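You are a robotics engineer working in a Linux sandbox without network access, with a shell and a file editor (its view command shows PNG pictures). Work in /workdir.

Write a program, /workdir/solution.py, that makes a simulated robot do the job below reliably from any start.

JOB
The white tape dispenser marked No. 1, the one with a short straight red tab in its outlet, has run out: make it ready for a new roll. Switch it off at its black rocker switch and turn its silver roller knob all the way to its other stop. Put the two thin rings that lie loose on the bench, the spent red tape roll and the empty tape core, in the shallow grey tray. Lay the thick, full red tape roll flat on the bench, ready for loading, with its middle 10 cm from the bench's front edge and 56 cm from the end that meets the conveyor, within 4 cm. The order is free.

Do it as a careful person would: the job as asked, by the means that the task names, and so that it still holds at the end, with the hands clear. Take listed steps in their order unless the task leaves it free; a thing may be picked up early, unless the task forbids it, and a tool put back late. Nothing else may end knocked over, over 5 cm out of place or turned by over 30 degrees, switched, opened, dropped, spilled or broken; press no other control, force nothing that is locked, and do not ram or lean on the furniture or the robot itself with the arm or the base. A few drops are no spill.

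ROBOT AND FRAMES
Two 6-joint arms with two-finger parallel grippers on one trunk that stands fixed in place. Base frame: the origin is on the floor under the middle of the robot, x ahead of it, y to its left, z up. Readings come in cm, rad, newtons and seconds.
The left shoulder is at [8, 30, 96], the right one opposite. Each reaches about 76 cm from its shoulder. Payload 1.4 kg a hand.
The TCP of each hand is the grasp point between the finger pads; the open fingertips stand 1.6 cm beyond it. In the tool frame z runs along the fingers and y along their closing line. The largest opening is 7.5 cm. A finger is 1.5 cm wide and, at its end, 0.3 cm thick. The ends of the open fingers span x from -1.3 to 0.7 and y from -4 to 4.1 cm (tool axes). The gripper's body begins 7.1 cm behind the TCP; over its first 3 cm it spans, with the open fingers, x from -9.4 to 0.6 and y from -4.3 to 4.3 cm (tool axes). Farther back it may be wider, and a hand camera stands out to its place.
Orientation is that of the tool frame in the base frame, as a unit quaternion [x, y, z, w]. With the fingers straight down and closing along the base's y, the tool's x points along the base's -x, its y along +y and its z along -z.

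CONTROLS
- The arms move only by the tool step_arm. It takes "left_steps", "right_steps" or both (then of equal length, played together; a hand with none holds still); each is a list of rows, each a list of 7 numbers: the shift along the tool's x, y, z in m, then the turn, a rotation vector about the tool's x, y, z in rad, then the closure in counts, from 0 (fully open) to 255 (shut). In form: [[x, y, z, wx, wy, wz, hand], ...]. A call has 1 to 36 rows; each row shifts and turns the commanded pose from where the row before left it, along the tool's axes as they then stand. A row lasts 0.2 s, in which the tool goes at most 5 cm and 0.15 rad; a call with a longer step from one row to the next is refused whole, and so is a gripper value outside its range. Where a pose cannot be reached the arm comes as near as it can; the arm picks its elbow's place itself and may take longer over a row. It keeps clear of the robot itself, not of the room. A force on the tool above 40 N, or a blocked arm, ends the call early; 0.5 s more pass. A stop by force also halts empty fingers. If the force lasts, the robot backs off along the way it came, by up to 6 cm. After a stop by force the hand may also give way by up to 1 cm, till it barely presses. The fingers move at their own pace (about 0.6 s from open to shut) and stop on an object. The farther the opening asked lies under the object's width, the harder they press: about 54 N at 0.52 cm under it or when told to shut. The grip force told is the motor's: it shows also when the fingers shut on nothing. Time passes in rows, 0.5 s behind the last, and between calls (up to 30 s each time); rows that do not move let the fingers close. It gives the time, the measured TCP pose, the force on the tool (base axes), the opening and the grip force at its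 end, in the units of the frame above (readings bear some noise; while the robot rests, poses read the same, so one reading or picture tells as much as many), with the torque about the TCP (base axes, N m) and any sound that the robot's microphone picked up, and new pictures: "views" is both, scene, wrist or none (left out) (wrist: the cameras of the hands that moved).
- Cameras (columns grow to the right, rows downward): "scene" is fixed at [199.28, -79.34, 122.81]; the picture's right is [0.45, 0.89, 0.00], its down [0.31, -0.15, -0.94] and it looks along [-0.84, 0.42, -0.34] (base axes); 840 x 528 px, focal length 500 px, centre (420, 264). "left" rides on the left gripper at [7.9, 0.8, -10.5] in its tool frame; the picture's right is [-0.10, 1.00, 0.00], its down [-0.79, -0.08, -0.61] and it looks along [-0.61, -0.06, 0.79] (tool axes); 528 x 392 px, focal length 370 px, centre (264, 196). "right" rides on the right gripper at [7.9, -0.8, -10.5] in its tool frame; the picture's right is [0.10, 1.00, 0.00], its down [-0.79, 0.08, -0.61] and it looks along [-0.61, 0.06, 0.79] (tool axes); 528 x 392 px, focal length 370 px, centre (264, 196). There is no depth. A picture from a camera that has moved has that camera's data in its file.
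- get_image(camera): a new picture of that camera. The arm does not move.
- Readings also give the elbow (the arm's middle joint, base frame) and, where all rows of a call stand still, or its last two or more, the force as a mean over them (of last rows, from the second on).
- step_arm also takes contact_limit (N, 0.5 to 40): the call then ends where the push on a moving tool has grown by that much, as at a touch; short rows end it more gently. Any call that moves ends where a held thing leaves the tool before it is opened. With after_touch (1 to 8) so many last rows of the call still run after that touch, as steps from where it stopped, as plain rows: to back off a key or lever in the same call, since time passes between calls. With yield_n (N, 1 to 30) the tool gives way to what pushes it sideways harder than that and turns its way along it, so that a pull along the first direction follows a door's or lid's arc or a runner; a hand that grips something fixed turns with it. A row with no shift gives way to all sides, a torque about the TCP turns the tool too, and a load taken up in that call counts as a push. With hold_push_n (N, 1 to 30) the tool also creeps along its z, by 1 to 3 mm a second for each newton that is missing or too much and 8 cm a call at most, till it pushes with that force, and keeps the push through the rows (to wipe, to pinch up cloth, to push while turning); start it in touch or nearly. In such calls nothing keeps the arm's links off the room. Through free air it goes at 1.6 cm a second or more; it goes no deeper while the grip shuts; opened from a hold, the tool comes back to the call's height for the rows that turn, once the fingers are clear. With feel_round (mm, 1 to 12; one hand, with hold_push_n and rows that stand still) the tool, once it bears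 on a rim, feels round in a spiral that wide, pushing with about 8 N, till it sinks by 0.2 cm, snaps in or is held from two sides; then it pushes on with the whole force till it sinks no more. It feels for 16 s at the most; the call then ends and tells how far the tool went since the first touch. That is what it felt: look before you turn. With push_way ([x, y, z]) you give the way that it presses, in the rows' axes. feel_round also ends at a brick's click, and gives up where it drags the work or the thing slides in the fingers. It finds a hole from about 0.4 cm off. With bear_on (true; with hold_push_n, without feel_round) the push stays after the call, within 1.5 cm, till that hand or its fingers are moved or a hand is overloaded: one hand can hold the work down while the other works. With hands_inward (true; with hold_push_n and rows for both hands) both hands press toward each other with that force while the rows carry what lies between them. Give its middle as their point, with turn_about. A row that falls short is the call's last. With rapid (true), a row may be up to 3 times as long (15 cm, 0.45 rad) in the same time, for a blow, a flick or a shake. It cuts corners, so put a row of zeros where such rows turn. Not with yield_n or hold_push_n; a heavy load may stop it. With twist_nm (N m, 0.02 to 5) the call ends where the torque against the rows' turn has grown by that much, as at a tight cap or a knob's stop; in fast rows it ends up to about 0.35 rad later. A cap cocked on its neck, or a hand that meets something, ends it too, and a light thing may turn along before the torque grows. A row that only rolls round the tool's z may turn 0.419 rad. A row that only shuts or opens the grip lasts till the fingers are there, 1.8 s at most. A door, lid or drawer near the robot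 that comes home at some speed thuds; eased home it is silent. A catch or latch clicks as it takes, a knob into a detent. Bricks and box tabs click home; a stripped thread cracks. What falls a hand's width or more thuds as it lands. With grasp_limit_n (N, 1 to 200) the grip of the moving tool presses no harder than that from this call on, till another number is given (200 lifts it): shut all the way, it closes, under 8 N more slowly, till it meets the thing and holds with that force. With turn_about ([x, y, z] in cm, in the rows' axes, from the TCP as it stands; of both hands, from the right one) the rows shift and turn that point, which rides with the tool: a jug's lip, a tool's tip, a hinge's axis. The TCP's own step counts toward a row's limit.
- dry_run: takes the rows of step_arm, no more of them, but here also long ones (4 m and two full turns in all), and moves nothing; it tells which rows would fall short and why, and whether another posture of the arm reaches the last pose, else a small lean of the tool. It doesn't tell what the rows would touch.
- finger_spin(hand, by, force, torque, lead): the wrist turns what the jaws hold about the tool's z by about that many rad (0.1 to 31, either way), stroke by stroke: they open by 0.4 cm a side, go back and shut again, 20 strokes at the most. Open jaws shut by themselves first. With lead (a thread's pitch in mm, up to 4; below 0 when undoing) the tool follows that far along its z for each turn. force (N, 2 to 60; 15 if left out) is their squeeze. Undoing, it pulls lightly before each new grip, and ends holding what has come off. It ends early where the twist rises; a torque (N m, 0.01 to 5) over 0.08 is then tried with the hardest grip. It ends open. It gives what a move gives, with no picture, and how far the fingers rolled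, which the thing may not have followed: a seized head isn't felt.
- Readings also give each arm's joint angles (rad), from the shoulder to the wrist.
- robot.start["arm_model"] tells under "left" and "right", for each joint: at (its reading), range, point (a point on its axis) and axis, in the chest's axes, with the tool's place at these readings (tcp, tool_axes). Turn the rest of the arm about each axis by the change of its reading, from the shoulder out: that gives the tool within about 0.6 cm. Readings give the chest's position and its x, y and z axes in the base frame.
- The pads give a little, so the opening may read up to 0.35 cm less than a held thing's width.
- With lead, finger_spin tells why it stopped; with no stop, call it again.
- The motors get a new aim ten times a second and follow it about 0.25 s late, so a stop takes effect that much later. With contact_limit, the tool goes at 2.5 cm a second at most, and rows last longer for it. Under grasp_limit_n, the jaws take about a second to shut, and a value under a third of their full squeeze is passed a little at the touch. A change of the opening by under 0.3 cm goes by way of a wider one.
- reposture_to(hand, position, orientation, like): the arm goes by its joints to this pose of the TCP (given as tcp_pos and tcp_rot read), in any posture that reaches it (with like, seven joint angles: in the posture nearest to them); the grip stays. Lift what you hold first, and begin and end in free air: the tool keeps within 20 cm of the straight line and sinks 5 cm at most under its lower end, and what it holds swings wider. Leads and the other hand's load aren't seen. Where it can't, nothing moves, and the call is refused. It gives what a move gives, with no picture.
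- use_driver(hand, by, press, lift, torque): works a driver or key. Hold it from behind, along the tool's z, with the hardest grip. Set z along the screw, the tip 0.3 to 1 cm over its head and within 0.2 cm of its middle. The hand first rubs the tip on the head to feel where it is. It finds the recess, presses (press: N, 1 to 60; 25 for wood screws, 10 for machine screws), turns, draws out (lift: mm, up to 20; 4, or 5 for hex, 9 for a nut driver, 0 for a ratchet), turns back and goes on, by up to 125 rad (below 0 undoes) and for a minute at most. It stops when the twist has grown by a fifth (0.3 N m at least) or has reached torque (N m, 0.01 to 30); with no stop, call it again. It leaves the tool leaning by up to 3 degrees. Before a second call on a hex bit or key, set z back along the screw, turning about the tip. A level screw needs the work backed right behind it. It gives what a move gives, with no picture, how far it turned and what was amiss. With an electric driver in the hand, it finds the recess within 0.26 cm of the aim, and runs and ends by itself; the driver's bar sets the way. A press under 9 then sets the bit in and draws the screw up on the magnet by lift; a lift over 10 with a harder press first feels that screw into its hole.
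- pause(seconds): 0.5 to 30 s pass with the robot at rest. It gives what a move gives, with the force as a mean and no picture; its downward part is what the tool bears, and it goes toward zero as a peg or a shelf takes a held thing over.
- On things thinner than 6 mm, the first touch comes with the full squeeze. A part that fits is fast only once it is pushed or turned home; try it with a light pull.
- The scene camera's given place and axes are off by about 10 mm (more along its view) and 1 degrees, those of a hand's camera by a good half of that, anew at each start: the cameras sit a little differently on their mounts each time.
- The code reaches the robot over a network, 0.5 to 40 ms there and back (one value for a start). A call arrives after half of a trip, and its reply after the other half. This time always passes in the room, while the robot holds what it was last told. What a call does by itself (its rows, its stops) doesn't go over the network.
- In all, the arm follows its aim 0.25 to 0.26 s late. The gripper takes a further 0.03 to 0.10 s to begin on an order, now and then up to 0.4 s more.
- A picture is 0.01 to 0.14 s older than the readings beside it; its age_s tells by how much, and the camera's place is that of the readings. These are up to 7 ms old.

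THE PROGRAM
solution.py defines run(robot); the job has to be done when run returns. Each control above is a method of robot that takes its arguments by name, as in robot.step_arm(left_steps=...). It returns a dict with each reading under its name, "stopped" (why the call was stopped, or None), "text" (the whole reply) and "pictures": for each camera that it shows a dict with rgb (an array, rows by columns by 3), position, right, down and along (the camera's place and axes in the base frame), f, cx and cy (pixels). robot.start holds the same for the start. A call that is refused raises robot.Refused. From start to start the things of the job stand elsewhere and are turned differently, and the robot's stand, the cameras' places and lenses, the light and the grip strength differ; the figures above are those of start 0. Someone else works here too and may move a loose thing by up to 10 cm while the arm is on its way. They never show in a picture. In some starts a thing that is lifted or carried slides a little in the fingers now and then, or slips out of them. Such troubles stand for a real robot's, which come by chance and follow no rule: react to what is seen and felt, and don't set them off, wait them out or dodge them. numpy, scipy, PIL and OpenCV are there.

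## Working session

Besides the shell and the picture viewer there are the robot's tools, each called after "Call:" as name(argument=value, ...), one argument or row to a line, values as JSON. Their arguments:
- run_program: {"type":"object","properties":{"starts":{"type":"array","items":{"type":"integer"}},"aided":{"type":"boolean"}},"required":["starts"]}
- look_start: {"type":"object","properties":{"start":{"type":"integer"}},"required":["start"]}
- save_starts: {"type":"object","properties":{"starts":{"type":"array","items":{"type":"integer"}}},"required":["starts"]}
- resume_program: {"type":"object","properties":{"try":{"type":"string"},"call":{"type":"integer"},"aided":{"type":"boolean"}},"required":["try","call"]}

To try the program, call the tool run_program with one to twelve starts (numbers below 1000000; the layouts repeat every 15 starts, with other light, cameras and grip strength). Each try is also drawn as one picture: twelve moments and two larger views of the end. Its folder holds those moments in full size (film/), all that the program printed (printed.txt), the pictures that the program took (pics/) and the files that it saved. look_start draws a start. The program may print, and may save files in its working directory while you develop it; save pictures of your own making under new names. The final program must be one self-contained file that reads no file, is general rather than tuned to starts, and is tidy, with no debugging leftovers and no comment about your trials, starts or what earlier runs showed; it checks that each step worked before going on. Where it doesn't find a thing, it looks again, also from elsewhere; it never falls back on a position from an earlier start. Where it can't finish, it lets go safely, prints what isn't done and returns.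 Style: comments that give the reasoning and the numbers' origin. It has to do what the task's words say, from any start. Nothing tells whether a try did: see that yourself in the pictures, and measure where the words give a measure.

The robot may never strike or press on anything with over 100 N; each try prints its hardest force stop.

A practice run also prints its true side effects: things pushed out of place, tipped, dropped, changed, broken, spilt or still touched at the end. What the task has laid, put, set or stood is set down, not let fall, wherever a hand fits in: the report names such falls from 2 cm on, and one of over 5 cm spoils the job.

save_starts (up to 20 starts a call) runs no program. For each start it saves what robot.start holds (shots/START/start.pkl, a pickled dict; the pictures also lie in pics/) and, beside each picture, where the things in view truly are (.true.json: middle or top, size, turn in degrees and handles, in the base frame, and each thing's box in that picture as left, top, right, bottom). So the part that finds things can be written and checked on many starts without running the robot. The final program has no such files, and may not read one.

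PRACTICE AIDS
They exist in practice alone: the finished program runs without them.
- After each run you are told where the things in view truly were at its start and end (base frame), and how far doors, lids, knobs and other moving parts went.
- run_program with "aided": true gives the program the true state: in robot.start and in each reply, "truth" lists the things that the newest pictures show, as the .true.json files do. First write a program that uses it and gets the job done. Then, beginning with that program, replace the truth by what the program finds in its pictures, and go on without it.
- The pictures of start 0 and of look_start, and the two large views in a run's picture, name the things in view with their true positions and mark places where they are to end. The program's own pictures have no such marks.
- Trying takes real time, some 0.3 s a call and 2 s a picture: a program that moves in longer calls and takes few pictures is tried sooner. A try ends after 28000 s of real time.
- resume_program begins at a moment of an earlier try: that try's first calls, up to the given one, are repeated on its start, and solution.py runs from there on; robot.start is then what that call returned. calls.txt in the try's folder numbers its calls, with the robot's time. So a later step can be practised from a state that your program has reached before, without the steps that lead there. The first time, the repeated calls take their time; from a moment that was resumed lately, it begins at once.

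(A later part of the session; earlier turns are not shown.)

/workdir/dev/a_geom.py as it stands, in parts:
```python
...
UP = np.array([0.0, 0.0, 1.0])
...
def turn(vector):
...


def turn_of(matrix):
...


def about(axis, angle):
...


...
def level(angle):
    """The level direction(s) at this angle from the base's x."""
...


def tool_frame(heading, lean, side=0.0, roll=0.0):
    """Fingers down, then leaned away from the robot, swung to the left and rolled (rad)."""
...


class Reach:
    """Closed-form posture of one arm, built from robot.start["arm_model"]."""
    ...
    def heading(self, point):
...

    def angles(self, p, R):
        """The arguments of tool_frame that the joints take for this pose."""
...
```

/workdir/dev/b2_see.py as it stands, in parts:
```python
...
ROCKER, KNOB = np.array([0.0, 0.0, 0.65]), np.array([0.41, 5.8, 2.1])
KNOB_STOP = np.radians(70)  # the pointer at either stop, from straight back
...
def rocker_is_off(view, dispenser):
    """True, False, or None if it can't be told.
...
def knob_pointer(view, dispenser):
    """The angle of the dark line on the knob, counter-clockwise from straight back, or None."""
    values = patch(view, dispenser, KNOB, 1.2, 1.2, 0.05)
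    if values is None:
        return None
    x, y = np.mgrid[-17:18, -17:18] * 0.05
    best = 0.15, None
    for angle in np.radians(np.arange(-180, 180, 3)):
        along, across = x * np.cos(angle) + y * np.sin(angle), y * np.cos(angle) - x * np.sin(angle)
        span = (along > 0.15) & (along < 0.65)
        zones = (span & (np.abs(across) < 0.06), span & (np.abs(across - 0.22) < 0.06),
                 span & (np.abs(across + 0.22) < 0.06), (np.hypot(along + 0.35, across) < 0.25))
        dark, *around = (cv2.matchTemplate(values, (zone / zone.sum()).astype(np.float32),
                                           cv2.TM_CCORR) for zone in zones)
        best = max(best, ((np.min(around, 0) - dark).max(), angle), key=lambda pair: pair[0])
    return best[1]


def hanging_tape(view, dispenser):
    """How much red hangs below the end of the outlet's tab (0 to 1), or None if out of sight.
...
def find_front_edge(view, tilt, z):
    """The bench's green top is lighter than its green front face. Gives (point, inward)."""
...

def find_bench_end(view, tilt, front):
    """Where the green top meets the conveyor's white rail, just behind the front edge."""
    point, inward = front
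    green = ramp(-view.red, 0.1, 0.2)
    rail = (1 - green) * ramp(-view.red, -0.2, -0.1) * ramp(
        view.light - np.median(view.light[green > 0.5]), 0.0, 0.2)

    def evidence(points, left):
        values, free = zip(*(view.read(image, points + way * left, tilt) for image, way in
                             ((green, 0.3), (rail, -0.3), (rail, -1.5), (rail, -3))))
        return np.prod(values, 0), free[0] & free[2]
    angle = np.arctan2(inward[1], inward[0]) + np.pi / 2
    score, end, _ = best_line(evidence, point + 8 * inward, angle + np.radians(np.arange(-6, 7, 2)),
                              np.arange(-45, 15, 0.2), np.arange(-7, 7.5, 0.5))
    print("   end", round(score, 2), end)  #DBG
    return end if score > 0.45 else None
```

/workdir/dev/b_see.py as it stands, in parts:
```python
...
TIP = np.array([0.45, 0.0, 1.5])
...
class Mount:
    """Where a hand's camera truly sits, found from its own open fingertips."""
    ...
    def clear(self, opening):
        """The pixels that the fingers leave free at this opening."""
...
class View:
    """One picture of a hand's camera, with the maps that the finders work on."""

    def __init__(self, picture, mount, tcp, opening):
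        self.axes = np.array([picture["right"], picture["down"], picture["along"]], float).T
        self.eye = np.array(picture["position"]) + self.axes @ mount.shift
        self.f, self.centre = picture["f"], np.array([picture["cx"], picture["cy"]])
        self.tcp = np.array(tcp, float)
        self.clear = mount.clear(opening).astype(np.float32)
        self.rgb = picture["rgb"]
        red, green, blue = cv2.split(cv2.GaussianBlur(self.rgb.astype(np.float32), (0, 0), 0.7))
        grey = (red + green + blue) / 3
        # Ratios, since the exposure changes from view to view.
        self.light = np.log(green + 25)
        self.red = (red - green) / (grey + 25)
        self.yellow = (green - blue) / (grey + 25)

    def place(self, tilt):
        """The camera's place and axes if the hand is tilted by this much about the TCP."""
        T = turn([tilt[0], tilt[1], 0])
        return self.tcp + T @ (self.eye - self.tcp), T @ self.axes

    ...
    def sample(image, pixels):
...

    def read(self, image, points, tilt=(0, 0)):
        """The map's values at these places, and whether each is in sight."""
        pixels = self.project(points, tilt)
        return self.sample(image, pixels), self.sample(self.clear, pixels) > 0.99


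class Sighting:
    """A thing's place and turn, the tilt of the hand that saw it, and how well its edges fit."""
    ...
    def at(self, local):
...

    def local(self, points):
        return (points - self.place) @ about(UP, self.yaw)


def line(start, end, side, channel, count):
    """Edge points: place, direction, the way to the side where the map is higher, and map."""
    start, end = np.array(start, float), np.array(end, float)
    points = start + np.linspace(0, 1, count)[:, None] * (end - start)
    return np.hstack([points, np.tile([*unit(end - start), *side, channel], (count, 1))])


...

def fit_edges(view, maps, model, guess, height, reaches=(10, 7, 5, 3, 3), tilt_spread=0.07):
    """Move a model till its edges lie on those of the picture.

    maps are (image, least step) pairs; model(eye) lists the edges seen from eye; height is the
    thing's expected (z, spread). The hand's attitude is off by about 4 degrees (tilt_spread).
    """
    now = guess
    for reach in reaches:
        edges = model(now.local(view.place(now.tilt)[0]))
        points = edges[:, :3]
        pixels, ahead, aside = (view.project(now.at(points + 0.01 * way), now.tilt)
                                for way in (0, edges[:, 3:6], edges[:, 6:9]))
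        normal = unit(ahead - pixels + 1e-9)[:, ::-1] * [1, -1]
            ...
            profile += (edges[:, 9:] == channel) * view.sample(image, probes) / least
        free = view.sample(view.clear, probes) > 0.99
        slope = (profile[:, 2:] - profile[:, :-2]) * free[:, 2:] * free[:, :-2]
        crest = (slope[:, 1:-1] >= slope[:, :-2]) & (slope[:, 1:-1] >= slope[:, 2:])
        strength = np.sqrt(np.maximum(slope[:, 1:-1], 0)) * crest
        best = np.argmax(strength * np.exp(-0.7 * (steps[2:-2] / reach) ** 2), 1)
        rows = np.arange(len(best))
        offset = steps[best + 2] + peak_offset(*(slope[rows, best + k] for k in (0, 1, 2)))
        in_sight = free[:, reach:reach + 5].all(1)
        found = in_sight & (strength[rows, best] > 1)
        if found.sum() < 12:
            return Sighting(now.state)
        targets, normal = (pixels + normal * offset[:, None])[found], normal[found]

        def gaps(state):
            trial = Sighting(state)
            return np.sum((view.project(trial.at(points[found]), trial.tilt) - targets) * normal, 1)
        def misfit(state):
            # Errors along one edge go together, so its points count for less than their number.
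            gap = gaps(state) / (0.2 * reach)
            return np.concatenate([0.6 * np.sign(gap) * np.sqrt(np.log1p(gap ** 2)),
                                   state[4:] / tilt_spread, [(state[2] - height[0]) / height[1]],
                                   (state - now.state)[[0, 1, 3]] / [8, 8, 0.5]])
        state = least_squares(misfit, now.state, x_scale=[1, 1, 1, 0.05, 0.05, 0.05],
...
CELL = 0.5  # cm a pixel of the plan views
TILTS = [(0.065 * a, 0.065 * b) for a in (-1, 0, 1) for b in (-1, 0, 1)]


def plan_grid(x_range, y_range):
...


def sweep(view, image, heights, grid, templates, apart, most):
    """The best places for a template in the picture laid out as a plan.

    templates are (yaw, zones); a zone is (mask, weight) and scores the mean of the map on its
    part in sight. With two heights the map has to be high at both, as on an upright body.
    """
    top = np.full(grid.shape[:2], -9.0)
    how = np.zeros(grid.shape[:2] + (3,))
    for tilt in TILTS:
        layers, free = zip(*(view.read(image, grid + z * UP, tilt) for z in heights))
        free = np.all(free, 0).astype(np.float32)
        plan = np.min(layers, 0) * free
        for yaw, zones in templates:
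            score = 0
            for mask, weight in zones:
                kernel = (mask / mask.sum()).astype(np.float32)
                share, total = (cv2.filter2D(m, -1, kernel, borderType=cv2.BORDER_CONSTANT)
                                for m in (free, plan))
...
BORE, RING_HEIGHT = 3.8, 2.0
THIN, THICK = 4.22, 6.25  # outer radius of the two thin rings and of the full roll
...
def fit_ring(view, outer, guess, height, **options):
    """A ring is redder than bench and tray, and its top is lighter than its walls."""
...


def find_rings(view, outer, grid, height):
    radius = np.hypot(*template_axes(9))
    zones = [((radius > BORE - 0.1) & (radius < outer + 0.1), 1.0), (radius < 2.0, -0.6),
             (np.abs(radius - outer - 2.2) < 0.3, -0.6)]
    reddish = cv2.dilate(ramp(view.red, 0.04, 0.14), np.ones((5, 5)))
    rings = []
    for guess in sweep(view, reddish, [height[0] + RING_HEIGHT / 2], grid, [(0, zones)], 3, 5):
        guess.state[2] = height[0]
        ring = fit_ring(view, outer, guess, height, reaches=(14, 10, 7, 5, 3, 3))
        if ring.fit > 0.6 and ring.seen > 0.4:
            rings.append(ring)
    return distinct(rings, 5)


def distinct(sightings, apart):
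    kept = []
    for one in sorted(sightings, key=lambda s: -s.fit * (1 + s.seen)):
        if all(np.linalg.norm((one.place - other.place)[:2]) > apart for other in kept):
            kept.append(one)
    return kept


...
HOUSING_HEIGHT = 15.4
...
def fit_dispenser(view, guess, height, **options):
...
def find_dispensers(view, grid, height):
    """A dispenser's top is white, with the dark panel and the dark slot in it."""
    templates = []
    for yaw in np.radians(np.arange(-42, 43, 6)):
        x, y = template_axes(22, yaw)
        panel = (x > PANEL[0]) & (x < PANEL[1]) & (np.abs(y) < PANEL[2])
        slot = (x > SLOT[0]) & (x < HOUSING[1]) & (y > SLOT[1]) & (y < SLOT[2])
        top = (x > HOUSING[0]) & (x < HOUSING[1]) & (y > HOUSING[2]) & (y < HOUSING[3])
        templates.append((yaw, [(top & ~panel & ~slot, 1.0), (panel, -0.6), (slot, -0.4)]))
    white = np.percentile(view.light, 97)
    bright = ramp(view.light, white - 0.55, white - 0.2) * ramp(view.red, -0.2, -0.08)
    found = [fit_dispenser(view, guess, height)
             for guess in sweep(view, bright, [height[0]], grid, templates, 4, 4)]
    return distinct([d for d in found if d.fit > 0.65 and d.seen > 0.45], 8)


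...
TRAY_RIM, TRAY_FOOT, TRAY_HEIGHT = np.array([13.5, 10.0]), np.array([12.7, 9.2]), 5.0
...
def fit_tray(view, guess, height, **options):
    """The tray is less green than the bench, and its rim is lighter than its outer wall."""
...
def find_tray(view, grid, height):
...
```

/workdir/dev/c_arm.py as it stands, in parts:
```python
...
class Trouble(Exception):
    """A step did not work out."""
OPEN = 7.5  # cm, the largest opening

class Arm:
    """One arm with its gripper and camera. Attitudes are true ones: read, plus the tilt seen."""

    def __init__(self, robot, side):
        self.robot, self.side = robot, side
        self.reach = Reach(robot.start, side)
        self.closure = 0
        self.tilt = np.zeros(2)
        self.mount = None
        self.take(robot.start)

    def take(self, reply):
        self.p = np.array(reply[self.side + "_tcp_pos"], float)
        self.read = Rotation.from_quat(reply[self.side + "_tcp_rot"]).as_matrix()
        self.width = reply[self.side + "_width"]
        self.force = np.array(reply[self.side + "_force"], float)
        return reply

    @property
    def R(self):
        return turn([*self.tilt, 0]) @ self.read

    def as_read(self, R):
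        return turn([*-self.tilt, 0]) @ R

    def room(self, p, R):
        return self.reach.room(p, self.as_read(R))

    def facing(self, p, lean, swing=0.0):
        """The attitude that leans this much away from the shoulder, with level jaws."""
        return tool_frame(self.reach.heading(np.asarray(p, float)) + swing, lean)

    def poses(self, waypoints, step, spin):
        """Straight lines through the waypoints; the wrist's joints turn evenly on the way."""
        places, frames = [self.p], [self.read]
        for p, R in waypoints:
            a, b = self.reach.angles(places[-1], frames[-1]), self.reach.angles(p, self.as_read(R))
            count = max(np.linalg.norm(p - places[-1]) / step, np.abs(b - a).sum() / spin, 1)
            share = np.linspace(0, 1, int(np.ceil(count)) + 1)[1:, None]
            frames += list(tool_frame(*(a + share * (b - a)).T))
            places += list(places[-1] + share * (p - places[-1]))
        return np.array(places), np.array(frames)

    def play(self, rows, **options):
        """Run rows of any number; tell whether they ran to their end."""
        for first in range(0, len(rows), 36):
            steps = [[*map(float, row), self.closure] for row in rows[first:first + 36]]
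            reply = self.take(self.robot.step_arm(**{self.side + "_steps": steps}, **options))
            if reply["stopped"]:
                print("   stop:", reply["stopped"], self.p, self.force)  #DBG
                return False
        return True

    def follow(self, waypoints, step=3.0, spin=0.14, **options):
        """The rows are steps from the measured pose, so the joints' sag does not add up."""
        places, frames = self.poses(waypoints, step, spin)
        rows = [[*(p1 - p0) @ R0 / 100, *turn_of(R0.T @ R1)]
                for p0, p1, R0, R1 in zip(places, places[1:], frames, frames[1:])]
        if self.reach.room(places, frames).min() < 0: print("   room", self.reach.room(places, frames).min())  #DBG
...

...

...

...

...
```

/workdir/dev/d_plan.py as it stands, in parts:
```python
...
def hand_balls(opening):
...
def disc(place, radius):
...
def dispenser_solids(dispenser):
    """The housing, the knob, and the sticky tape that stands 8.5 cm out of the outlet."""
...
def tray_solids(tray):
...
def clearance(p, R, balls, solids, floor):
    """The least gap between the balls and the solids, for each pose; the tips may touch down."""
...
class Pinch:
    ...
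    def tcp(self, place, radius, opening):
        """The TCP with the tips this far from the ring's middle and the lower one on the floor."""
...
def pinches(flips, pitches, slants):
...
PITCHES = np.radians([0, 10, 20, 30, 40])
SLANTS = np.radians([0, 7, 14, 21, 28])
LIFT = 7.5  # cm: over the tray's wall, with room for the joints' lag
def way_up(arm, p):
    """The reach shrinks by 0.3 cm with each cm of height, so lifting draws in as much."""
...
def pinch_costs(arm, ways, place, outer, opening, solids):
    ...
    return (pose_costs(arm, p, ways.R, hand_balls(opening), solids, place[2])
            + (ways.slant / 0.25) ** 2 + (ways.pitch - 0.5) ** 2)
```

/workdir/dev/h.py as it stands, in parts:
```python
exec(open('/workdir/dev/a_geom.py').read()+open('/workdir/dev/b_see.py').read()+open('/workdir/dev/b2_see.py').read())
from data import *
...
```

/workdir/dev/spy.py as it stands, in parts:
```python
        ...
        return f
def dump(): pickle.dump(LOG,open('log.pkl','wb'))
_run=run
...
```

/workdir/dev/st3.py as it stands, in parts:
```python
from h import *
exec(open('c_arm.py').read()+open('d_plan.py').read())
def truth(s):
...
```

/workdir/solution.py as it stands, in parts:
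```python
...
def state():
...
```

```bash
cd /workdir/dev
python - <<'E'
s=open('b_see.py').read()
def rep(a,b,n=1):
    global s
    assert s.count(a)>=1,a
    s=s.replace(a,b)
rep('''    """One picture of a hand's camera, with the maps that the finders work on."""

    def __init__(self, picture, mount, tcp, opening):
''','''    """One picture of a hand's camera, with the maps that the finders work on.

    known is the hand's tilt as far as it has been seen, or None; the finders look for the rest.
    """

    def __init__(self, picture, mount, tcp, opening, known=None):
''')
rep('''        self.clear = mount.clear(opening).astype(np.float32)
        self.rgb = picture["rgb"]
        red, green, blue = cv2.split(cv2.GaussianBlur(self.rgb.astype(np.float32), (0, 0), 0.7))
''','''        # The attitude is off by up to 6 degrees, of which about 1.5 change with the posture.
        self.known, self.doubt = (np.zeros(2), 0.07) if known is None else (known, 0.025)
        self.eye, self.axes = self.place(self.known)
        self.tray = None
        self.clear = mount.clear(opening).astype(np.float32)
        self.rgb = picture["rgb"]  #DBG
        image = cv2.GaussianBlur(picture["rgb"].astype(np.float32), (0, 0), 0.7)
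        red, green, blue = cv2.split(image)
''')
rep('''        self.yellow = (green - blue) / (grey + 25)
''','')
rep('''        return self.sample(image, pixels), self.sample(self.clear, pixels) > 0.99
''','''        free = (self.sample(self.clear, pixels) > 0.99) & ~self.screened(points)
        return self.sample(image, pixels), free

    def screened(self, points):
        """Whether a wall of the tray stands between the camera and these low places."""
        if self.tray is None:
            return np.zeros(points.shape[:-1], bool)
        start, eye = self.tray.local(points), self.tray.local(self.eye)
        at_rim = start + (eye - start) * (TRAY_HEIGHT - start[..., 2:]) / (eye[2] - start[..., 2:])
        inside, through = (np.all(np.abs(p[..., :2]) < TRAY_RIM - 0.4, -1) for p in (start, at_rim))
        return inside != through
''')
rep('''    def local(self, points):
        return (points - self.place) @ about(UP, self.yaw)
''','''    def local(self, points):
        return (points - self.place) @ about(UP, self.yaw)

    def anew(self):
        """The guess to begin with in another picture."""
        return Sighting([*self.state[:4], 0, 0])

    def distance(self, place):
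        return np.linalg.norm((self.place - place)[:2])
''')
rep("reaches=(10, 7, 5, 3, 3), tilt_spread=0.07):","reaches=(10, 7, 5, 3, 3), spread=20.0):")
rep('''thing's expected (z, spread). The hand's attitude is off by about 4 degrees (tilt_spread).''','''thing's expected z and how far that may be off; spread tells the same of the guessed place.''')
rep("in_sight = free[:, reach:reach + 5].all(1)","in_sight = free[:, reach:reach + 5].all(1) & ~view.screened(now.at(points))")
rep('''state[4:] / tilt_spread, [(state[2] - height[0]) / height[1]],
''','''state[4:] / view.doubt, [(state[2] - height[0]) / height[1]],
                                   (state - guess.state)[:2] / spread,
''')
rep('''TILTS = [(0.065 * a, 0.065 * b) for a in (-1, 0, 1) for b in (-1, 0, 1)]
''','')
rep('''    for tilt in TILTS:
''','''    tilts = (-view.doubt, 0, view.doubt) if view.doubt > 0.03 else (0,)
    for tilt in itertools.product(tilts, repeat=2):
''')
rep('''        if ring.fit > 0.6 and ring.seen > 0.4:''','''        # The model of the one size fits up to 0.65 of the edges of a ring of the other.
        if ring.fit > 0.68 and ring.seen > 0.35:''')
rep("np.linalg.norm((one.place - other.place)[:2]) > apart","one.distance(other.place) > apart")
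rep("d.fit > 0.65 and","d.fit > 0.78 and")
open('b_see.py','w').write(s)

s=open('a_geom.py').read()
s='import itertools\n\n'+s
open('a_geom.py','w').write(s)

s=open('b2_see.py').read()
rep('''        span = (along > 0.15) & (along < 0.65)''','''        span = (along > 0.1) & (along < 0.7)''')
rep("best = 0.15, None","best = 0.08, None")
open('b2_see.py','w').write(s)

s=open('c_arm.py').read()
s=s[:s.index('class Arm')]+'''class Arm:
    """One arm with its gripper and camera. Attitudes are true ones: read, plus the tilt seen."""

    def __init__(self, robot, side):
        self.robot, self.side = robot, side
        self.reach = Reach(robot.start, side)
        self.closure = 0
        self.mount = None
        self.skew = None  # the hand's tilt in the arm's own plane, with which it turns round
        self.take(robot.start)

    def take(self, reply):
        self.p = np.array(reply[self.side + "_tcp_pos"], float)
        self.read = Rotation.from_quat(reply[self.side + "_tcp_rot"]).as_matrix()
        self.width = reply[self.side + "_width"]
        self.force = np.array(reply[self.side + "_force"], float)  #DBG
        return reply

    def tilt(self, p):
        return about(UP, self.reach.heading(p)) @ (np.zeros(3) if self.skew is None else self.skew)

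    def learn(self, view, sighting):
        """Take over the tilt that the fit of a large thing has shown."""
        self.skew = [*(view.known + sighting.tilt), 0] @ about(UP, self.reach.heading(view.tcp))

    @property
    def R(self):
        return turn(self.tilt(self.p)) @ self.read

    @property
    def tip(self):
        return self.p + self.R @ TIP

    def room(self, p, R):
        return self.reach.room(p, turn(-self.tilt(p)) @ R)

    def facing(self, p, lean, swing=0.0):
        """The attitude that leans this much away from the shoulder, with level jaws."""
        return tool_frame(self.reach.heading(np.asarray(p, float)) + swing, lean)

    def within_reach(self, p, R):
        """The place drawn toward the shoulder (or, if too near, away) till the arm reaches it."""
        shifts = np.append(np.arange(0, -20, -0.5), np.arange(0, 10, 0.5))
        places = p + np.outer(shifts, level(self.reach.heading(p)))
        return places[np.argmax(np.minimum(self.room(places, R), 0.8))]

    def poses(self, waypoints, step, spin):
        """Straight lines through the waypoints; the wrist's joints turn evenly on the way."""
        places, frames = [self.p], [self.read]
        for p, R in waypoints:
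            a = self.reach.angles(places[-1], frames[-1])
            b = self.reach.angles(p, turn(-self.tilt(p)) @ R)
            count = max(np.linalg.norm(p - places[-1]) / step, np.abs(b - a).sum() / spin, 1)
            share = np.linspace(0, 1, int(np.ceil(count)) + 1)[1:, None]
            frames += list(tool_frame(*(a + share * (b - a)).T))
            places += list(places[-1] + share * (p - places[-1]))
        return np.array(places), np.array(frames)

    def play(self, rows, **options):
        """Run rows of any number; tell whether they ran to their end."""
        for first in range(0, len(rows), 36):
            steps = [[*map(float, row), self.closure] for row in rows[first:first + 36]]
            reply = self.take(self.robot.step_arm(**{self.side + "_steps": steps}, **options))
            if reply["stopped"]:
                print("   stop:", reply["stopped"][:110], self.tip, self.force)  #DBG
                return False
        return True

    def follow(self, waypoints, step=3.0, **options):
        """The rows are steps from the measured pose, so the joints' sag does not add up."""
        places, frames = self.poses(waypoints, step, spin=0.14)
        rows = [[*(p1 - p0) @ R0 / 100, *turn_of(R0.T @ R1)]
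                for p0, p1, R0, R1 in zip(places, places[1:], frames, frames[1:])]
        if self.reach.room(places, frames).min() < 0: print("   room", self.reach.room(places, frames).min())  #DBG
        return self.play(rows, **options)

    def go(self, p, R=None, within=None, **options):
        """Move through free air. A joint that turns back lags by up to 2 cm at the tool, which
        is made up for till the hand is within the given distance."""
        R = self.R if R is None else R
        for _ in range(3):
            if not self.follow([(p, R)], **options):
                raise Trouble(f"the {self.side} arm was stopped on its way")
            if within is None or np.linalg.norm(self.p - p) < within:
                return

    def jaws(self, opening, **options):
        self.closure = int(round(255 * np.clip(1 - opening / OPEN, 0, 1)))
        self.play([np.zeros(6)], **options)

    def picture(self):
        """A row of standing still lets the arm come to rest before the picture is taken."""
        steps = {self.side + "_steps": [[0.0] * 6 + [self.closure]]}
        return self.take(self.robot.step_arm(**steps, views="wrist"))["pictures"][self.side]

    def view(self, picture, tcp):
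        known = None if self.skew is None else self.tilt(tcp)[:2]
        return View(picture, self.mount, tcp, self.width, known)

    def look(self):
        return self.view(self.picture(), self.p)
'''
open('c_arm.py','w').write(s)
s=open('d_plan.py').read()
rep("SLANTS = np.radians([0, 7, 14, 21, 28])","SLANTS = np.radians(np.arange(0, 50, 7))")
rep('''            + (ways.slant / 0.25) ** 2 + (ways.pitch - 0.5) ** 2)
''','''            + (ways.slant / 0.25) ** 2 + (ways.pitch - 0.5) ** 2
            + np.maximum(ways.out @ level(arm.reach.heading(place)), 0))


def route(arm, p, R, balls, solids, floor):
    """The shortest of some ways up and over that keeps 2.5 cm off, the joints' lag and a bit."""
    top = max(arm.p[2], p[2])
    routes = [[(p, R)]]
    for rise, back in itertools.product((0, 4, 8, 14, 20), (0, 7)):
        over = [(np.array([*q[:2], top + rise]) - back * level(arm.reach.heading(q)), Q)
                for q, Q in ((arm.p, arm.R), (p, R))]
        routes.append([(arm.within_reach(q, Q), Q) for q, Q in over] + [(p, R)])

    def cost(waypoints):
        places, frames = arm.poses(waypoints, 1.5, 0.1)
        gaps = clearance(places, turn(arm.tilt(places)) @ frames, balls, solids, floor)
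        run = np.append(0, np.cumsum(np.linalg.norm(np.diff(places, axis=0), axis=1)))
        # Where an end lies nearer than that, the way has only to lead away from it.
        wanted = np.minimum(np.minimum(gaps[0] + 0.2 * run, gaps[-1] + 0.2 * (run[-1] - run)), 2.5)
        return (run[-1] + 30 * np.max(wanted - gaps)
                + 10 * max(-arm.reach.room(places, frames).min(), 0))
    return min(routes, key=cost)
''')
open('d_plan.py','w').write(s)
E
cat > f_job.py <<'E'


# ----------------------------------------------------------------------------------------------
# The job.
# ----------------------------------------------------------------------------------------------

BENCH_HEIGHT = 78.0               # cm, a standard bench; the dispenser on it gives the measure
FROM_FRONT, FROM_END = 10.0, 56.0  # cm, where the full roll's middle is to lie
TRAY_FLOOR = 0.4                  # cm, the thickness of the tray's bottom
AREA = plan_grid((30, 90), (-75, 65))  # what the arms reach of a bench that stands before them
# Places of the TCP (cm) and the hand's lean (rad) for looking over the bench from above all that
# stands on it. The first three are always used; the others when something is missing.
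LOOKOUTS = {
    "right": [(29, -31, 105, 0.35), (33, -20, 108, 0.45), (35, -34, 109, 0.49),
              (30, -46, 106, 0.4), (34, -8, 107, 0.42), (42, -28, 109, 0.55)],
    "left": [(34, 32, 102, 0.26), (40, 16, 103, 0.35), (41, 2, 102, 0.35), (48, 12, 99, 0.35),
             (48, 34, 99, 0.35), (50, -1, 96, 0.45), (34, 46, 102, 0.3), (30, 10, 102, 0.2)]}


class Job:
    def __init__(self, robot):
        self.left, self.right = Arm(robot, "left"), Arm(robot, "right")
        self.bench = BENCH_HEIGHT
        self.dispensers, self.dispenser, self.knob_way = [], None, None
        self.tray, self.rings, self.roll = None, [], None
        self.front_points, self.inward, self.end_point = [], None, None

    # -- getting about --------------------------------------------------------------------------

    def solids(self, without=None):
        solids = [solid for dispenser in self.dispensers for solid in dispenser_solids(dispenser)]
        if self.tray is not None:
            solids += tray_solids(self.tray)
        loose = [(ring, THIN) for ring in self.rings] + [(self.roll, THICK)]
        return solids + [disc(ring.place, outer) for ring, outer in loose
                         if ring is not None and ring is not without]

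    def travel(self, arm, p, R, load=np.zeros((0, 4)), within=None):
        """Go round what is known to stand on the bench, to the pose or as near as is free."""
        balls, solids = np.vstack([hand_balls(arm.width), load]), self.solids()
        for rise in range(15):
            end = arm.within_reach(p + rise * UP, R)
            if clearance(end, R, balls, solids, self.bench) > 1.0:
                break
        *over, _ = route(arm, end, R, balls, solids, self.bench)
        if over:
            arm.go(*over[0], within=0.8)
        if not arm.follow(over[1:] + [(end, R)]):
            raise Trouble(f"the {arm.side} arm was stopped on its way")
        if within is not None and np.linalg.norm(arm.p - end) > within:
            arm.go(end, R, within)

    def to_lookout(self, arm, index, load=np.zeros((0, 4))):
        *p, lean = LOOKOUTS[arm.side][index]
        self.travel(arm, np.array(p, float), arm.facing(p, lean), load)

    def park(self, arm):
        p = np.array([*(arm.reach.foot + [22, 0]), self.bench + 25])
        self.travel(arm, p, arm.facing(p, 0.3))

    def wake(self, arm):
        """Rise clear of everything, and find the camera's mount from three different pictures."""
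        p = np.array([*arm.p[:2], self.bench + 23]) - 4 * level(arm.reach.heading(arm.p))
        arm.go(arm.within_reach(p, arm.facing(p, 0.25)), arm.facing(p, 0.25))
        shots = []
        for index in range(len(LOOKOUTS[arm.side])):
            self.to_lookout(arm, index)
            shots.append((arm.picture(), arm.p))
            if index >= 2:
                arm.mount = Mount(arm.side, [picture for picture, _ in shots])
                print("   mount", arm.side, arm.mount.offset, arm.mount.match)  #DBG
                if arm.mount.match > 0.75:
                    break
        return shots

    def views(self, arm, load=np.zeros((0, 4))):
        """Views from the lookouts, one after the other, for as long as they are asked for."""
        shots = self.wake(arm) if arm.mount is None else []
        for shot in shots:
            yield arm.view(*shot)
        for index in range(len(shots), len(LOOKOUTS[arm.side])):
            self.to_lookout(arm, index, load)
            yield arm.look()

    # -- the dispenser --------------------------------------------------------------------------

    def top(self, doubt=0.6):
        return self.bench + HOUSING_HEIGHT, doubt

    def find_dispenser(self):
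        """Find the dispensers, and look into their outlets for the one with the short tab."""
        arm, found, checked = self.right, [], []
        self.dispenser = None
        for count, view in enumerate(self.views(arm), 1):
            seen = find_dispensers(view, AREA, self.top(1.5))
            if seen:
                arm.learn(view, seen[0])
            found = distinct(found + seen, 8)
            if count < 3:
                continue
            self.dispensers = found
            for one in sorted(found, key=lambda d: -d.place[1]):
                if all(one.distance(place) > 8 for place in checked) and self.has_short_tab(one):
                    self.dispenser = one
                    return
                checked.append(one.place)
        raise Trouble("no dispenser with a short tab is to be seen")

    def has_short_tab(self, dispenser):
        """From 21 cm before it, its panel shows between the fingers and the tape above them."""
        arm = self.right
        for before, aside in ((21, 1.5), (24, -1)):
            self.travel(arm, dispenser.at([-before, aside, 11]), tool_frame(dispenser.yaw, 0.4))
            view = arm.look()
            seen = fit_dispenser(view, dispenser.anew(), self.top(1.5), reaches=(16, 10, 7, 5, 3, 3))
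            hanging = hanging_tape(view, seen) if seen.fit > 0.75 else None
            print("   tab", seen.state, seen.fit, hanging)  #DBG
            if hanging is not None:
                self.note_front_edge(view, seen.tilt)
                return hanging < 0.25
        return False

    def sight_dispenser(self):
        arm, old = self.right, self.dispenser
        view = arm.look()
        seen = fit_dispenser(view, old.anew(), self.top(), reaches=(20, 14, 10, 7, 5, 3, 3))
        print("   disp", seen.state, round(seen.fit, 2), round(seen.seen, 2), "tip", seen.local(arm.tip), state())  #DBG
        if seen.fit < 0.7 or seen.distance(old.place) > 3:
            self.dispenser = None
            raise Trouble("the dispenser is not where it was")
        arm.learn(view, seen)
        self.dispensers = [seen if d is old else d for d in self.dispensers]
        self.dispenser = seen
        return view

    def lean_for(self, local, swings=(0.0,)):
        """The fingers stand upright at a lean of 26 degrees; more is taken for reach."""
        arm, point = self.right, self.dispenser.at(local)
        for lean in np.radians([26, 29, 32, 35, 38, 41]):
            frames = [arm.facing(point, lean, swing) for swing in swings]
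            if all(arm.room(point + 2.5 * UP - R @ TIP, R) > 1.2 for R in frames):
                return lean
        raise Trouble("the dispenser is out of reach")

    def tips_to(self, local, R, **options):
        p = self.dispenser.at(local) - R @ TIP
        self.right.go(self.right.within_reach(p, R), R, **options)

    def hover_over(self, local, R):
        """Bring the tips 5 cm over this point of the dispenser's top, and look."""
        self.travel(self.right, self.dispenser.at(local + 5 * UP) - R @ TIP, R)
        return self.sight_dispenser()

    def switch_off(self):
        """Press the rocker's "O" end, the far one, with the shut fingertips."""
        arm = self.right
        if self.dispenser is None:
            self.find_dispenser()
        # The "O" half runs from 0 to 1.05 cm behind the rocker's axis; the next key begins at 1.85.
        spot = np.array([0.62, 0.0, 0.0])
        R = arm.facing(self.dispenser.place, self.lean_for(spot))
        self.hover_over(spot + [-2, 0, 3], R)
        self.bench = self.dispenser.place[2] - HOUSING_HEIGHT
        arm.jaws(0)
        # The rocker takes about 7 N, and the arm gives 1 cm for 9 N.
        for beyond in (1.3, 1.8, None):
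            off = rocker_is_off(self.hover_over(spot, R), self.dispenser)
            if off:
                return arm.jaws(OPEN)
            if beyond is None:
                raise Trouble("the rocker does not show that it is off")
            # Coming down in stages takes up the joints' lag before the aim counts.
            for height in (3.2, 2.0, 1.5, 1.5, 1.5, 1.5):
                self.tips_to(spot + height * UP, R, step=1.0)
                self.sight_dispenser()
                miss = self.dispenser.local(arm.tip) - spot
                if height < 2.1 and abs(miss[0]) < 0.2 and abs(miss[1]) < 0.35:
                    break
            else:
                raise Trouble("the fingertips do not settle over the rocker")
            p = self.dispenser.at(spot + (ROCKER[2] - beyond) * UP) - R @ TIP
            arm.follow([(p, R)], step=0.3, contact_limit=18)
            print("   pressed", self.dispenser.local(arm.tip), arm.force)  #DBG
            arm.go(arm.within_reach(arm.p + 4.5 * UP, R))

    def turn_knob(self):
        """Turn the knob in strokes about its upright axis, till it stands at its other stop."""
        arm, axis = self.right, KNOB * [1, 1, 0]
        if self.dispenser is None:
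            self.find_dispenser()
        longest = np.radians(64)  # the leaning wrist swings 32 degrees to either side
        lean = self.lean_for(axis, (-longest / 2, longest / 2))
        arm.jaws(4.5)  # 1.3 cm to spare at either side of the knob
        overrun = False
        for _ in range(7):
            pointer = self.read_knob(lean)
            if self.knob_way is None:
                self.knob_way = -np.sign(pointer)
            left = KNOB_STOP - self.knob_way * pointer
            print("   knob", np.degrees(pointer), state())  #DBG
            if overrun and left < np.radians(12):  # the pointer is read to some 8 degrees
                return arm.jaws(OPEN)
            # The last stroke goes on for 30 degrees, with the light grip slipping at the stop.
            stroke = min(max(left, 0) + np.radians(30), longest)
            overrun = stroke < longest
            R = arm.facing(self.dispenser.at(axis), lean, -self.knob_way * stroke / 2)
            self.hover_over(axis, R)
            self.tips_to(axis + 3.2 * UP, R, step=1.0)
            self.sight_dispenser()
            # The tips go down to just over the knob's skirt, so that the pads hold its upper half.
            arm.follow([(self.dispenser.at(axis + 0.8 * UP) - R @ TIP, R)], 0.6, contact_limit=10)
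            arm.jaws(0, grasp_limit_n=15)
            print("   gripped", self.dispenser.local(arm.tip), arm.width)  #DBG
            if 1.4 < arm.width < 2.1:  # the knob is 1.8 cm thick
                turns = about(UP, self.knob_way * np.linspace(0, stroke, 9)[1:])
                middle = np.array([*self.dispenser.at(axis)[:2], arm.tip[2]])
                arm.follow([(middle - Q @ TIP, Q) for Q in turns @ arm.R])
            else:
                overrun = False
            arm.jaws(4.5)
            arm.go(arm.within_reach(arm.p + 4.5 * UP, arm.R))
        raise Trouble("the knob does not come to its other stop")

    def read_knob(self, lean):
        axis = KNOB * [1, 1, 0]
        for swing in (0.0, 0.4, -0.4):  # the silver top can glare from one side
            R = self.right.facing(self.dispenser.at(axis), lean, swing)
            pointer = knob_pointer(self.hover_over(axis, R), self.dispenser)
            if pointer is not None and abs(pointer) < KNOB_STOP + 0.25:
                return pointer
        raise Trouble("the knob's pointer cannot be read")

    # -- the bench ------------------------------------------------------------------------------

    def note_front_edge(self, view, tilt=(0, 0)):
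        edge = find_front_edge(view, tilt, self.bench)
        if edge is not None:
            self.front_points.append(edge[0])
            self.inward = edge[1] if self.inward is None else self.inward
        return edge

    def front(self):
        """The front edge as a point and the inward direction.

        One view gives its direction only as well as the hand's attitude is read, so that comes
        from points that lie far apart. The median drops a view that took the wrong line.
        """
        if not self.front_points:
            raise Trouble("the bench's front edge is not to be seen")
        points = np.array(self.front_points)
        slopes = [(a - b)[0] / (a - b)[1] for a, b in itertools.combinations(points, 2)
                  if abs((a - b)[1]) > 25]
        inward = level(-np.arctan(np.median(slopes))) if slopes else self.inward
        middle = points.mean(0)
        return middle + inward * np.median((points - middle) @ inward), inward

    def find_end(self):
        """Follow the front edge to the right till the rail shows, then measure it from close by."""
        arm = self.right
        if arm.skew is None:
            self.find_dispenser()
        for view in self.views(arm) if not self.front_points else ():
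            if self.note_front_edge(view):
                break
        point, inward = self.front()
        along = np.cross(UP, inward)
        last = min((d.place - point) @ along for d in self.dispensers)

        def look(corner, offset, lean):
            p = corner + offset[0] * inward + offset[1] * along + offset[2] * UP
            self.travel(arm, p, arm.facing(p, lean))
            view = arm.look()
            self.note_front_edge(view)
            end = find_bench_end(view, (corner, inward))
            return None if end is None else end - inward * ((end - point) @ inward)
        for beyond in (20, 12, 30):
            corner = look(point + (last - beyond) * along, (-10, 9, 22), 0.21)
            for offset in ((1, 5, 9), (-2, 7, 11)) if corner is not None else ():
                close = look(corner, offset, 0.3)
                if close is not None and np.linalg.norm(close - corner) < 5:
                    self.end_point = close
                    return
        raise Trouble("the bench's end at the conveyor is not to be seen")

    def goal(self):
        if self.end_point is None:
            raise Trouble("the bench's end has not been found")
        point, inward = self.front()
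        corner = self.end_point - inward * ((self.end_point - point) @ inward)
        goal = corner + FROM_FRONT * inward + FROM_END * np.cross(UP, inward)
        return np.array([*goal[:2], self.bench])

    # -- the rings ------------------------------------------------------------------------------

    def floor(self):
        return self.bench, 0.5

    def rings_in(self, view):
        """The thin rings and the full rolls in a view; where both sizes fit, the better counts."""
        view.tray = self.tray
        thin, thick = (find_rings(view, outer, AREA, self.floor()) for outer in (THIN, THICK))
        view.tray = None
        kept = distinct(thin + thick, 6)
        return [r for r in thin if r in kept], [r for r in thick if r in kept]

    def survey(self):
        """Find the tray, both thin rings and the full roll anew."""
        arm, views, trays = self.left, [], []
        arm.jaws(OPEN)
        for view in self.views(arm):
            views.append(view)
            trays += [(tray, view) for tray in find_tray(view, AREA, self.floor())]
            if len(views) < 3 or not trays:
                continue
            self.tray, best = max(trays, key=lambda pair: pair[0].fit * pair[0].seen)
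            arm.learn(best, self.tray)
            for view in views:
                if view.found is None:
                    view.straighten(arm.tilt(view.tcp)[:2])
                    view.found = self.rings_in(view)
                    self.note_front_edge(view)
            self.rings = distinct([ring for view in views for ring in view.found[0]], 6)[:2]
            rolls = distinct([roll for view in views for roll in view.found[1]], 999)
            self.roll = rolls[0] if rolls else None
            print("   survey", len(views), [(s.place, round(s.fit, 2), round(s.seen, 2)) for s in [self.tray] + self.rings + rolls])  #DBG
            if len(self.rings) == 2 and rolls:
                return
        if not trays:
            raise Trouble("the tray is not to be seen")

    def in_tray(self, ring):
        return np.all(np.abs(self.tray.local(ring.place)[:2]) < TRAY_RIM - BORE / 2)

    def tray_spots(self):
        """Places in the tray, 1 cm off its walls and off a ring that lies there."""
        x, y = TRAY_FOOT - THIN - 1.25
        spots = self.tray.at([(a, b, TRAY_FLOOR) for a in np.linspace(-x, x, 9) for b in (-y, 0, y)])
        spots[:, 2] = self.bench + TRAY_FLOOR
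        there = [ring.place for ring in self.rings if self.in_tray(ring)]
        apart = np.array([min([np.linalg.norm((spot - p)[:2]) for p in there], default=99)
                          for spot in spots])
        return spots[apart > 2 * THIN + 1]

    def placings(self, arm, ways, outer, ring):
        """The spots where this ring may go, and the cost of each way to set it down there."""
        spots = self.tray_spots() if outer == THIN else self.goal()[None]
        costs = np.array([pinch_costs(arm, ways, spot, outer, outer - BORE + 1.2, self.solids(ring))
                          for spot in spots]).reshape(len(spots), -1)
        if outer == THIN and not any(self.in_tray(r) for r in self.rings):
            # The first ring has to leave a spot for the second.
            free = np.linalg.norm(spots[:, None] - spots, axis=-1) > 2 * THIN + 1.6
            costs += np.minimum(np.where(free, costs.min(1), np.inf).min(1), 20)[:, None]
        return spots, costs

    def choose_pinch(self, arm, ring, outer):
        """The pinch for which picking up and setting down together cost least."""
        ways = pinches([-1, 1], PITCHES, SLANTS)
        kinds = 2 * len(PITCHES)
        place = np.array([*ring.place[:2], self.floor_under(ring)])
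        picking = pinch_costs(arm, ways, place, outer, outer - BORE + 2.8, self.solids(ring))
        placing = self.placings(arm, ways, outer, ring)[1].min(0, initial=np.inf)
        costs = picking.reshape(kinds, -1) + placing.reshape(kinds, -1).min(1, keepdims=True)
        if not np.isfinite(costs.min()):
            raise Trouble("there is no way to take hold of it and set it down")
        print("   pinch", round(picking[costs.argmin()], 1), round(costs.min(), 1), show(ways[costs.argmin()]))  #DBG
        return ways[costs.argmin()]

    def floor_under(self, ring):
        return self.bench + TRAY_FLOOR * self.in_tray(ring)

    def sight_ring(self, arm, ring, outer):
        """Bring the ring's place up to date; tell whether it still lies about where it did."""
        view = arm.look()
        view.tray = self.tray
        seen = fit_ring(view, outer, ring.anew(), (self.floor_under(ring), 0.5),
                        reaches=(24, 16, 10, 7, 5, 3, 3), spread=2.0)
        print("   ring", seen.place, round(seen.fit, 2), round(seen.seen, 2), "tip", arm.tip, rings())  #DBG
        if seen.fit < 0.55 or seen.seen < 0.3 or seen.distance(ring.place) > 3.5:
            return False
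        ring.state[:2] = seen.place[:2]
        return True

    def pick(self, arm, ring, outer):
        """Pinch the ring's wall and lift it; gives the pinch."""
        wall, opening = (BORE + outer) / 2, outer - BORE + 2.8  # 1.4 cm to spare at each finger
        way = self.choose_pinch(arm, ring, outer)

        def grasp(opening):
            return way.tcp(np.array([*ring.place[:2], self.floor_under(ring)]), wall, opening)
        arm.jaws(opening)
        for back in (12, 7):  # backing along the fingers keeps the ring in the picture
            self.travel(arm, grasp(opening) - back * way.R[:, 2] + UP, way.R)
            if not self.sight_ring(arm, ring, outer):
                raise Trouble("a ring is not where it was")
        p = grasp(opening)
        arm.go(p + 3.2 * way_up(arm, p), way.R, within=0.35, step=1.2)
        # Aiming 0.3 cm into the bench makes sure of a deep hold, and presses with 3 N.
        arm.follow([(p - 0.3 * UP, way.R)], step=0.6, contact_limit=12)
        print("   down", arm.p - p, arm.force)  #DBG
        if arm.p[2] - p[2] > 1.1:
            raise Trouble("a finger came down on something")
        # Slanted fingers lift the lower tip as they close, so the hand sinks meanwhile.
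        sink = (p - grasp(outer - BORE))[2]
        arm.jaws(opening - 1.4)
        arm.follow([(arm.p - sink / 2 * UP, arm.R)])
        arm.closure = 255
        arm.follow([(arm.p - sink / 2 * UP, arm.R)], grasp_limit_n=200)
        arm.jaws(0)
        print("   shut", arm.p - p, arm.force, arm.width)  #DBG
        self.check_hold(arm, outer)
        self.rings = [r for r in self.rings if r is not ring]
        self.roll = None if self.roll is ring else self.roll
        arm.go(arm.within_reach(arm.p + LIFT * way_up(arm, p), way.R), within=0.8, step=1.5)
        self.check_hold(arm, outer)
        return way

    @staticmethod
    def holds(arm, outer):
        """The opening reads up to 0.35 cm less than the wall is thick, and 0.02 on nothing."""
        return arm.closure == 255 and max(outer - BORE - 0.6, 0.08) < arm.width < outer - BORE + 0.9

    def check_hold(self, arm, outer):
        if not self.holds(arm, outer):
            raise Trouble("the ring is not in the fingers")

    def sight_tray(self, arm):
        """Bring the tray's place up to date, with a ring in the hand; tell if it is still there."""
        view = arm.look()
        view.clear[cv2.dilate(view.red, np.ones((15, 15))) > 0.1] = 0
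        seen = fit_tray(view, self.tray.anew(), self.floor(), reaches=(24, 16, 10, 7, 5, 3, 3),
                        spread=1.2)
        print("   tray", seen.state, round(seen.fit, 2), round(seen.seen, 2), "was", self.tray.place, rings())  #DBG
        if seen.fit < 0.5 or seen.distance(self.tray.place) > 3.5:
            return False
        self.tray = seen
        return True

    def find_tray_again(self, arm, load):
        for view in self.views(arm, load):
            view.clear[cv2.dilate(view.red, np.ones((15, 15))) > 0.1] = 0
            for tray in find_tray(view, AREA, self.floor()):
                for ring in self.rings:  # what lies in the tray has gone along
                    if self.in_tray(ring):
                        ring.state[:2] = tray.at(self.tray.local(ring.place))[:2]
                self.tray = tray
                return
        raise Trouble("the tray is not to be seen")

    def carry(self, arm, held, outer):
        """Carry the ring over its spot; gives the spot and the pinch to set it down with."""
        ways, load = pinches([held.flip], [held.pitch], SLANTS), held.load(outer)
        for _ in range(3):
            spots, costs = self.placings(arm, ways, outer, None)
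            if not np.isfinite(costs.min(initial=np.inf)):
                raise Trouble("there is no room to set the ring down")
            which, how = np.unravel_index(costs.argmin(), costs.shape)
            spot, way = spots[which], ways[how]
            print("   place", spot, round(costs.min(), 1), show(way))  #DBG
            p = way.tcp(spot, (BORE + outer) / 2, outer - BORE)
            self.travel(arm, p + LIFT * way_up(arm, p), way.R, load)
            self.check_hold(arm, outer)
            if outer == THICK:
                return spot, way
            local = self.tray.local(spot)
            if self.sight_tray(arm):
                return np.array([*self.tray.at(local)[:2], spot[2]]), way
            self.find_tray_again(arm, load)
        raise Trouble("the tray does not stay in its place")

    def set_down(self, arm, spot, way, outer):
        """Lower the ring till it stands, open the fingers bit by bit, and draw them out."""
        p = way.tcp(spot, (BORE + outer) / 2, outer - BORE)
        arm.go(p + 6 * way_up(arm, p), way.R, within=0.5, step=1.5)
        arm.follow([(p + 2 * way_up(arm, p), way.R)], step=0.8, contact_limit=15)
        arm.follow([(p - 0.2 * UP, way.R)], step=0.5, contact_limit=15)
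        print("   low", arm.p - p, arm.force, arm.width, rings())  #DBG
        if arm.p[2] - p[2] > 1.6:
            raise Trouble("the ring came down on something")
        self.release(arm)

    def release(self, arm):
        """A ring held at a slant tips flat between the fingers as they part."""
        for _ in range(4):
            arm.jaws(arm.width + 0.35)
        arm.go(arm.p + 4 * way_up(arm, arm.p), step=1.0)
        arm.go(arm.within_reach(arm.p + 5 * way_up(arm, arm.p), arm.R))

    def move_ring(self, ring, outer):
        arm = self.left
        held = self.pick(arm, ring, outer)
        self.set_down(arm, *self.carry(arm, held, outer), outer)

    def clear_rings(self):
        """Put the thin rings in the tray, the nearer first; each time a new look tells the rest."""
        for _ in range(4):
            self.survey()
            loose = [ring for ring in self.rings if not self.in_tray(ring)]
            if not loose:
                break
            self.move_ring(min(loose, key=lambda r: r.distance([*self.left.reach.foot, 0])), THIN)
        if loose or len(self.rings) < 2:
            raise Trouble("not both thin rings are to be seen in the tray")

    def lay_roll(self):
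        for _ in range(3):
            if self.roll is None:
                self.survey()
            if self.roll is None:
                raise Trouble("the full roll is not to be seen")
            print("   goal", self.goal(), self.roll.place)  #DBG
            if self.roll.distance(self.goal()) < 2.0:
                return
            self.move_ring(self.roll, THICK)
        raise Trouble("the full roll does not lie at its place")


def run(robot):
    job = Job(robot)
    for step in (job.switch_off, job.turn_knob, job.find_end, lambda: job.park(job.right), job.clear_rings, job.lay_roll, lambda: job.park(job.left)):
        print("==", step.__name__)
        TAG[0] = step.__name__[:4]
        try:
            step()
        except Trouble as trouble:
            print("TROUBLE", trouble)
E
python - <<'E'
s=open('b_see.py').read()
def rep(a,b,n=1):
    global s
    assert s.count(a)>=1,a
    s=s.replace(a,b)
rep('''        # The attitude is off by up to 6 degrees, of which about 1.5 change with the posture.
        self.known, self.doubt = (np.zeros(2), 0.07) if known is None else (known, 0.025)
        self.eye, self.axes = self.place(self.known)
        self.tray = None
''','''        self.known, self.doubt = np.zeros(2), 0.07  # the attitude is off by 2 to 6 degrees
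        if known is not None:
            self.straighten(known)
        self.tray = self.found = None
''')
rep('''    def place(self, tilt):''','''    def straighten(self, known):
        """About 1.5 degrees change with the posture and so stay in doubt."""
        self.eye, self.axes = self.place(known - self.known)
        self.known, self.doubt = known, 0.025

    def place(self, tilt):''')
open('b_see.py','w').write(s)
s=open('b2_see.py').read()
rep("def find_bench_end(view, tilt, front):","def find_bench_end(view, front):")
rep("view.read(image, points + way * left, tilt)","view.read(image, points + way * left)")
rep("np.arange(-45, 15, 0.2)","np.arange(-15, 15, 0.2)")
open('b2_see.py','w').write(s)
s=open('spy.py').read()
s=s.replace("def dump()","""def state(): return [TRUTH.get('first dispenser '+n,{}).get('now') for n in ('power switch','roller knob')] if TRUTH else ''
def rings(): return ' '.join(f"{n[:4]}{TRUTH[n]['centre']}{TRUTH[n]['tilt']}" for n in ('spent tape roll','empty tape core','tape roll','waste tray') if n in TRUTH)
def show(P): return f'[f{P.flip} p{np.degrees(P.pitch):.0f} a{np.degrees(P.azimuth):.0f} s{np.degrees(P.slant):.0f}]'
def dump()""")
open('spy.py','w').write(s)
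E
cat > mk.sh <<'E'
#!/bin/bash
cd /workdir/dev; cat a_geom.py b_see.py b2_see.py c_arm.py d_plan.py f_job.py "$@" spy.py > ../solution.py; python -m pyflakes ../solution.py 2>/dev/null | head
E
./mk.sh; python -c "import ast;ast.parse(open('../solution.py').read())"
```

```text
(no output)
```

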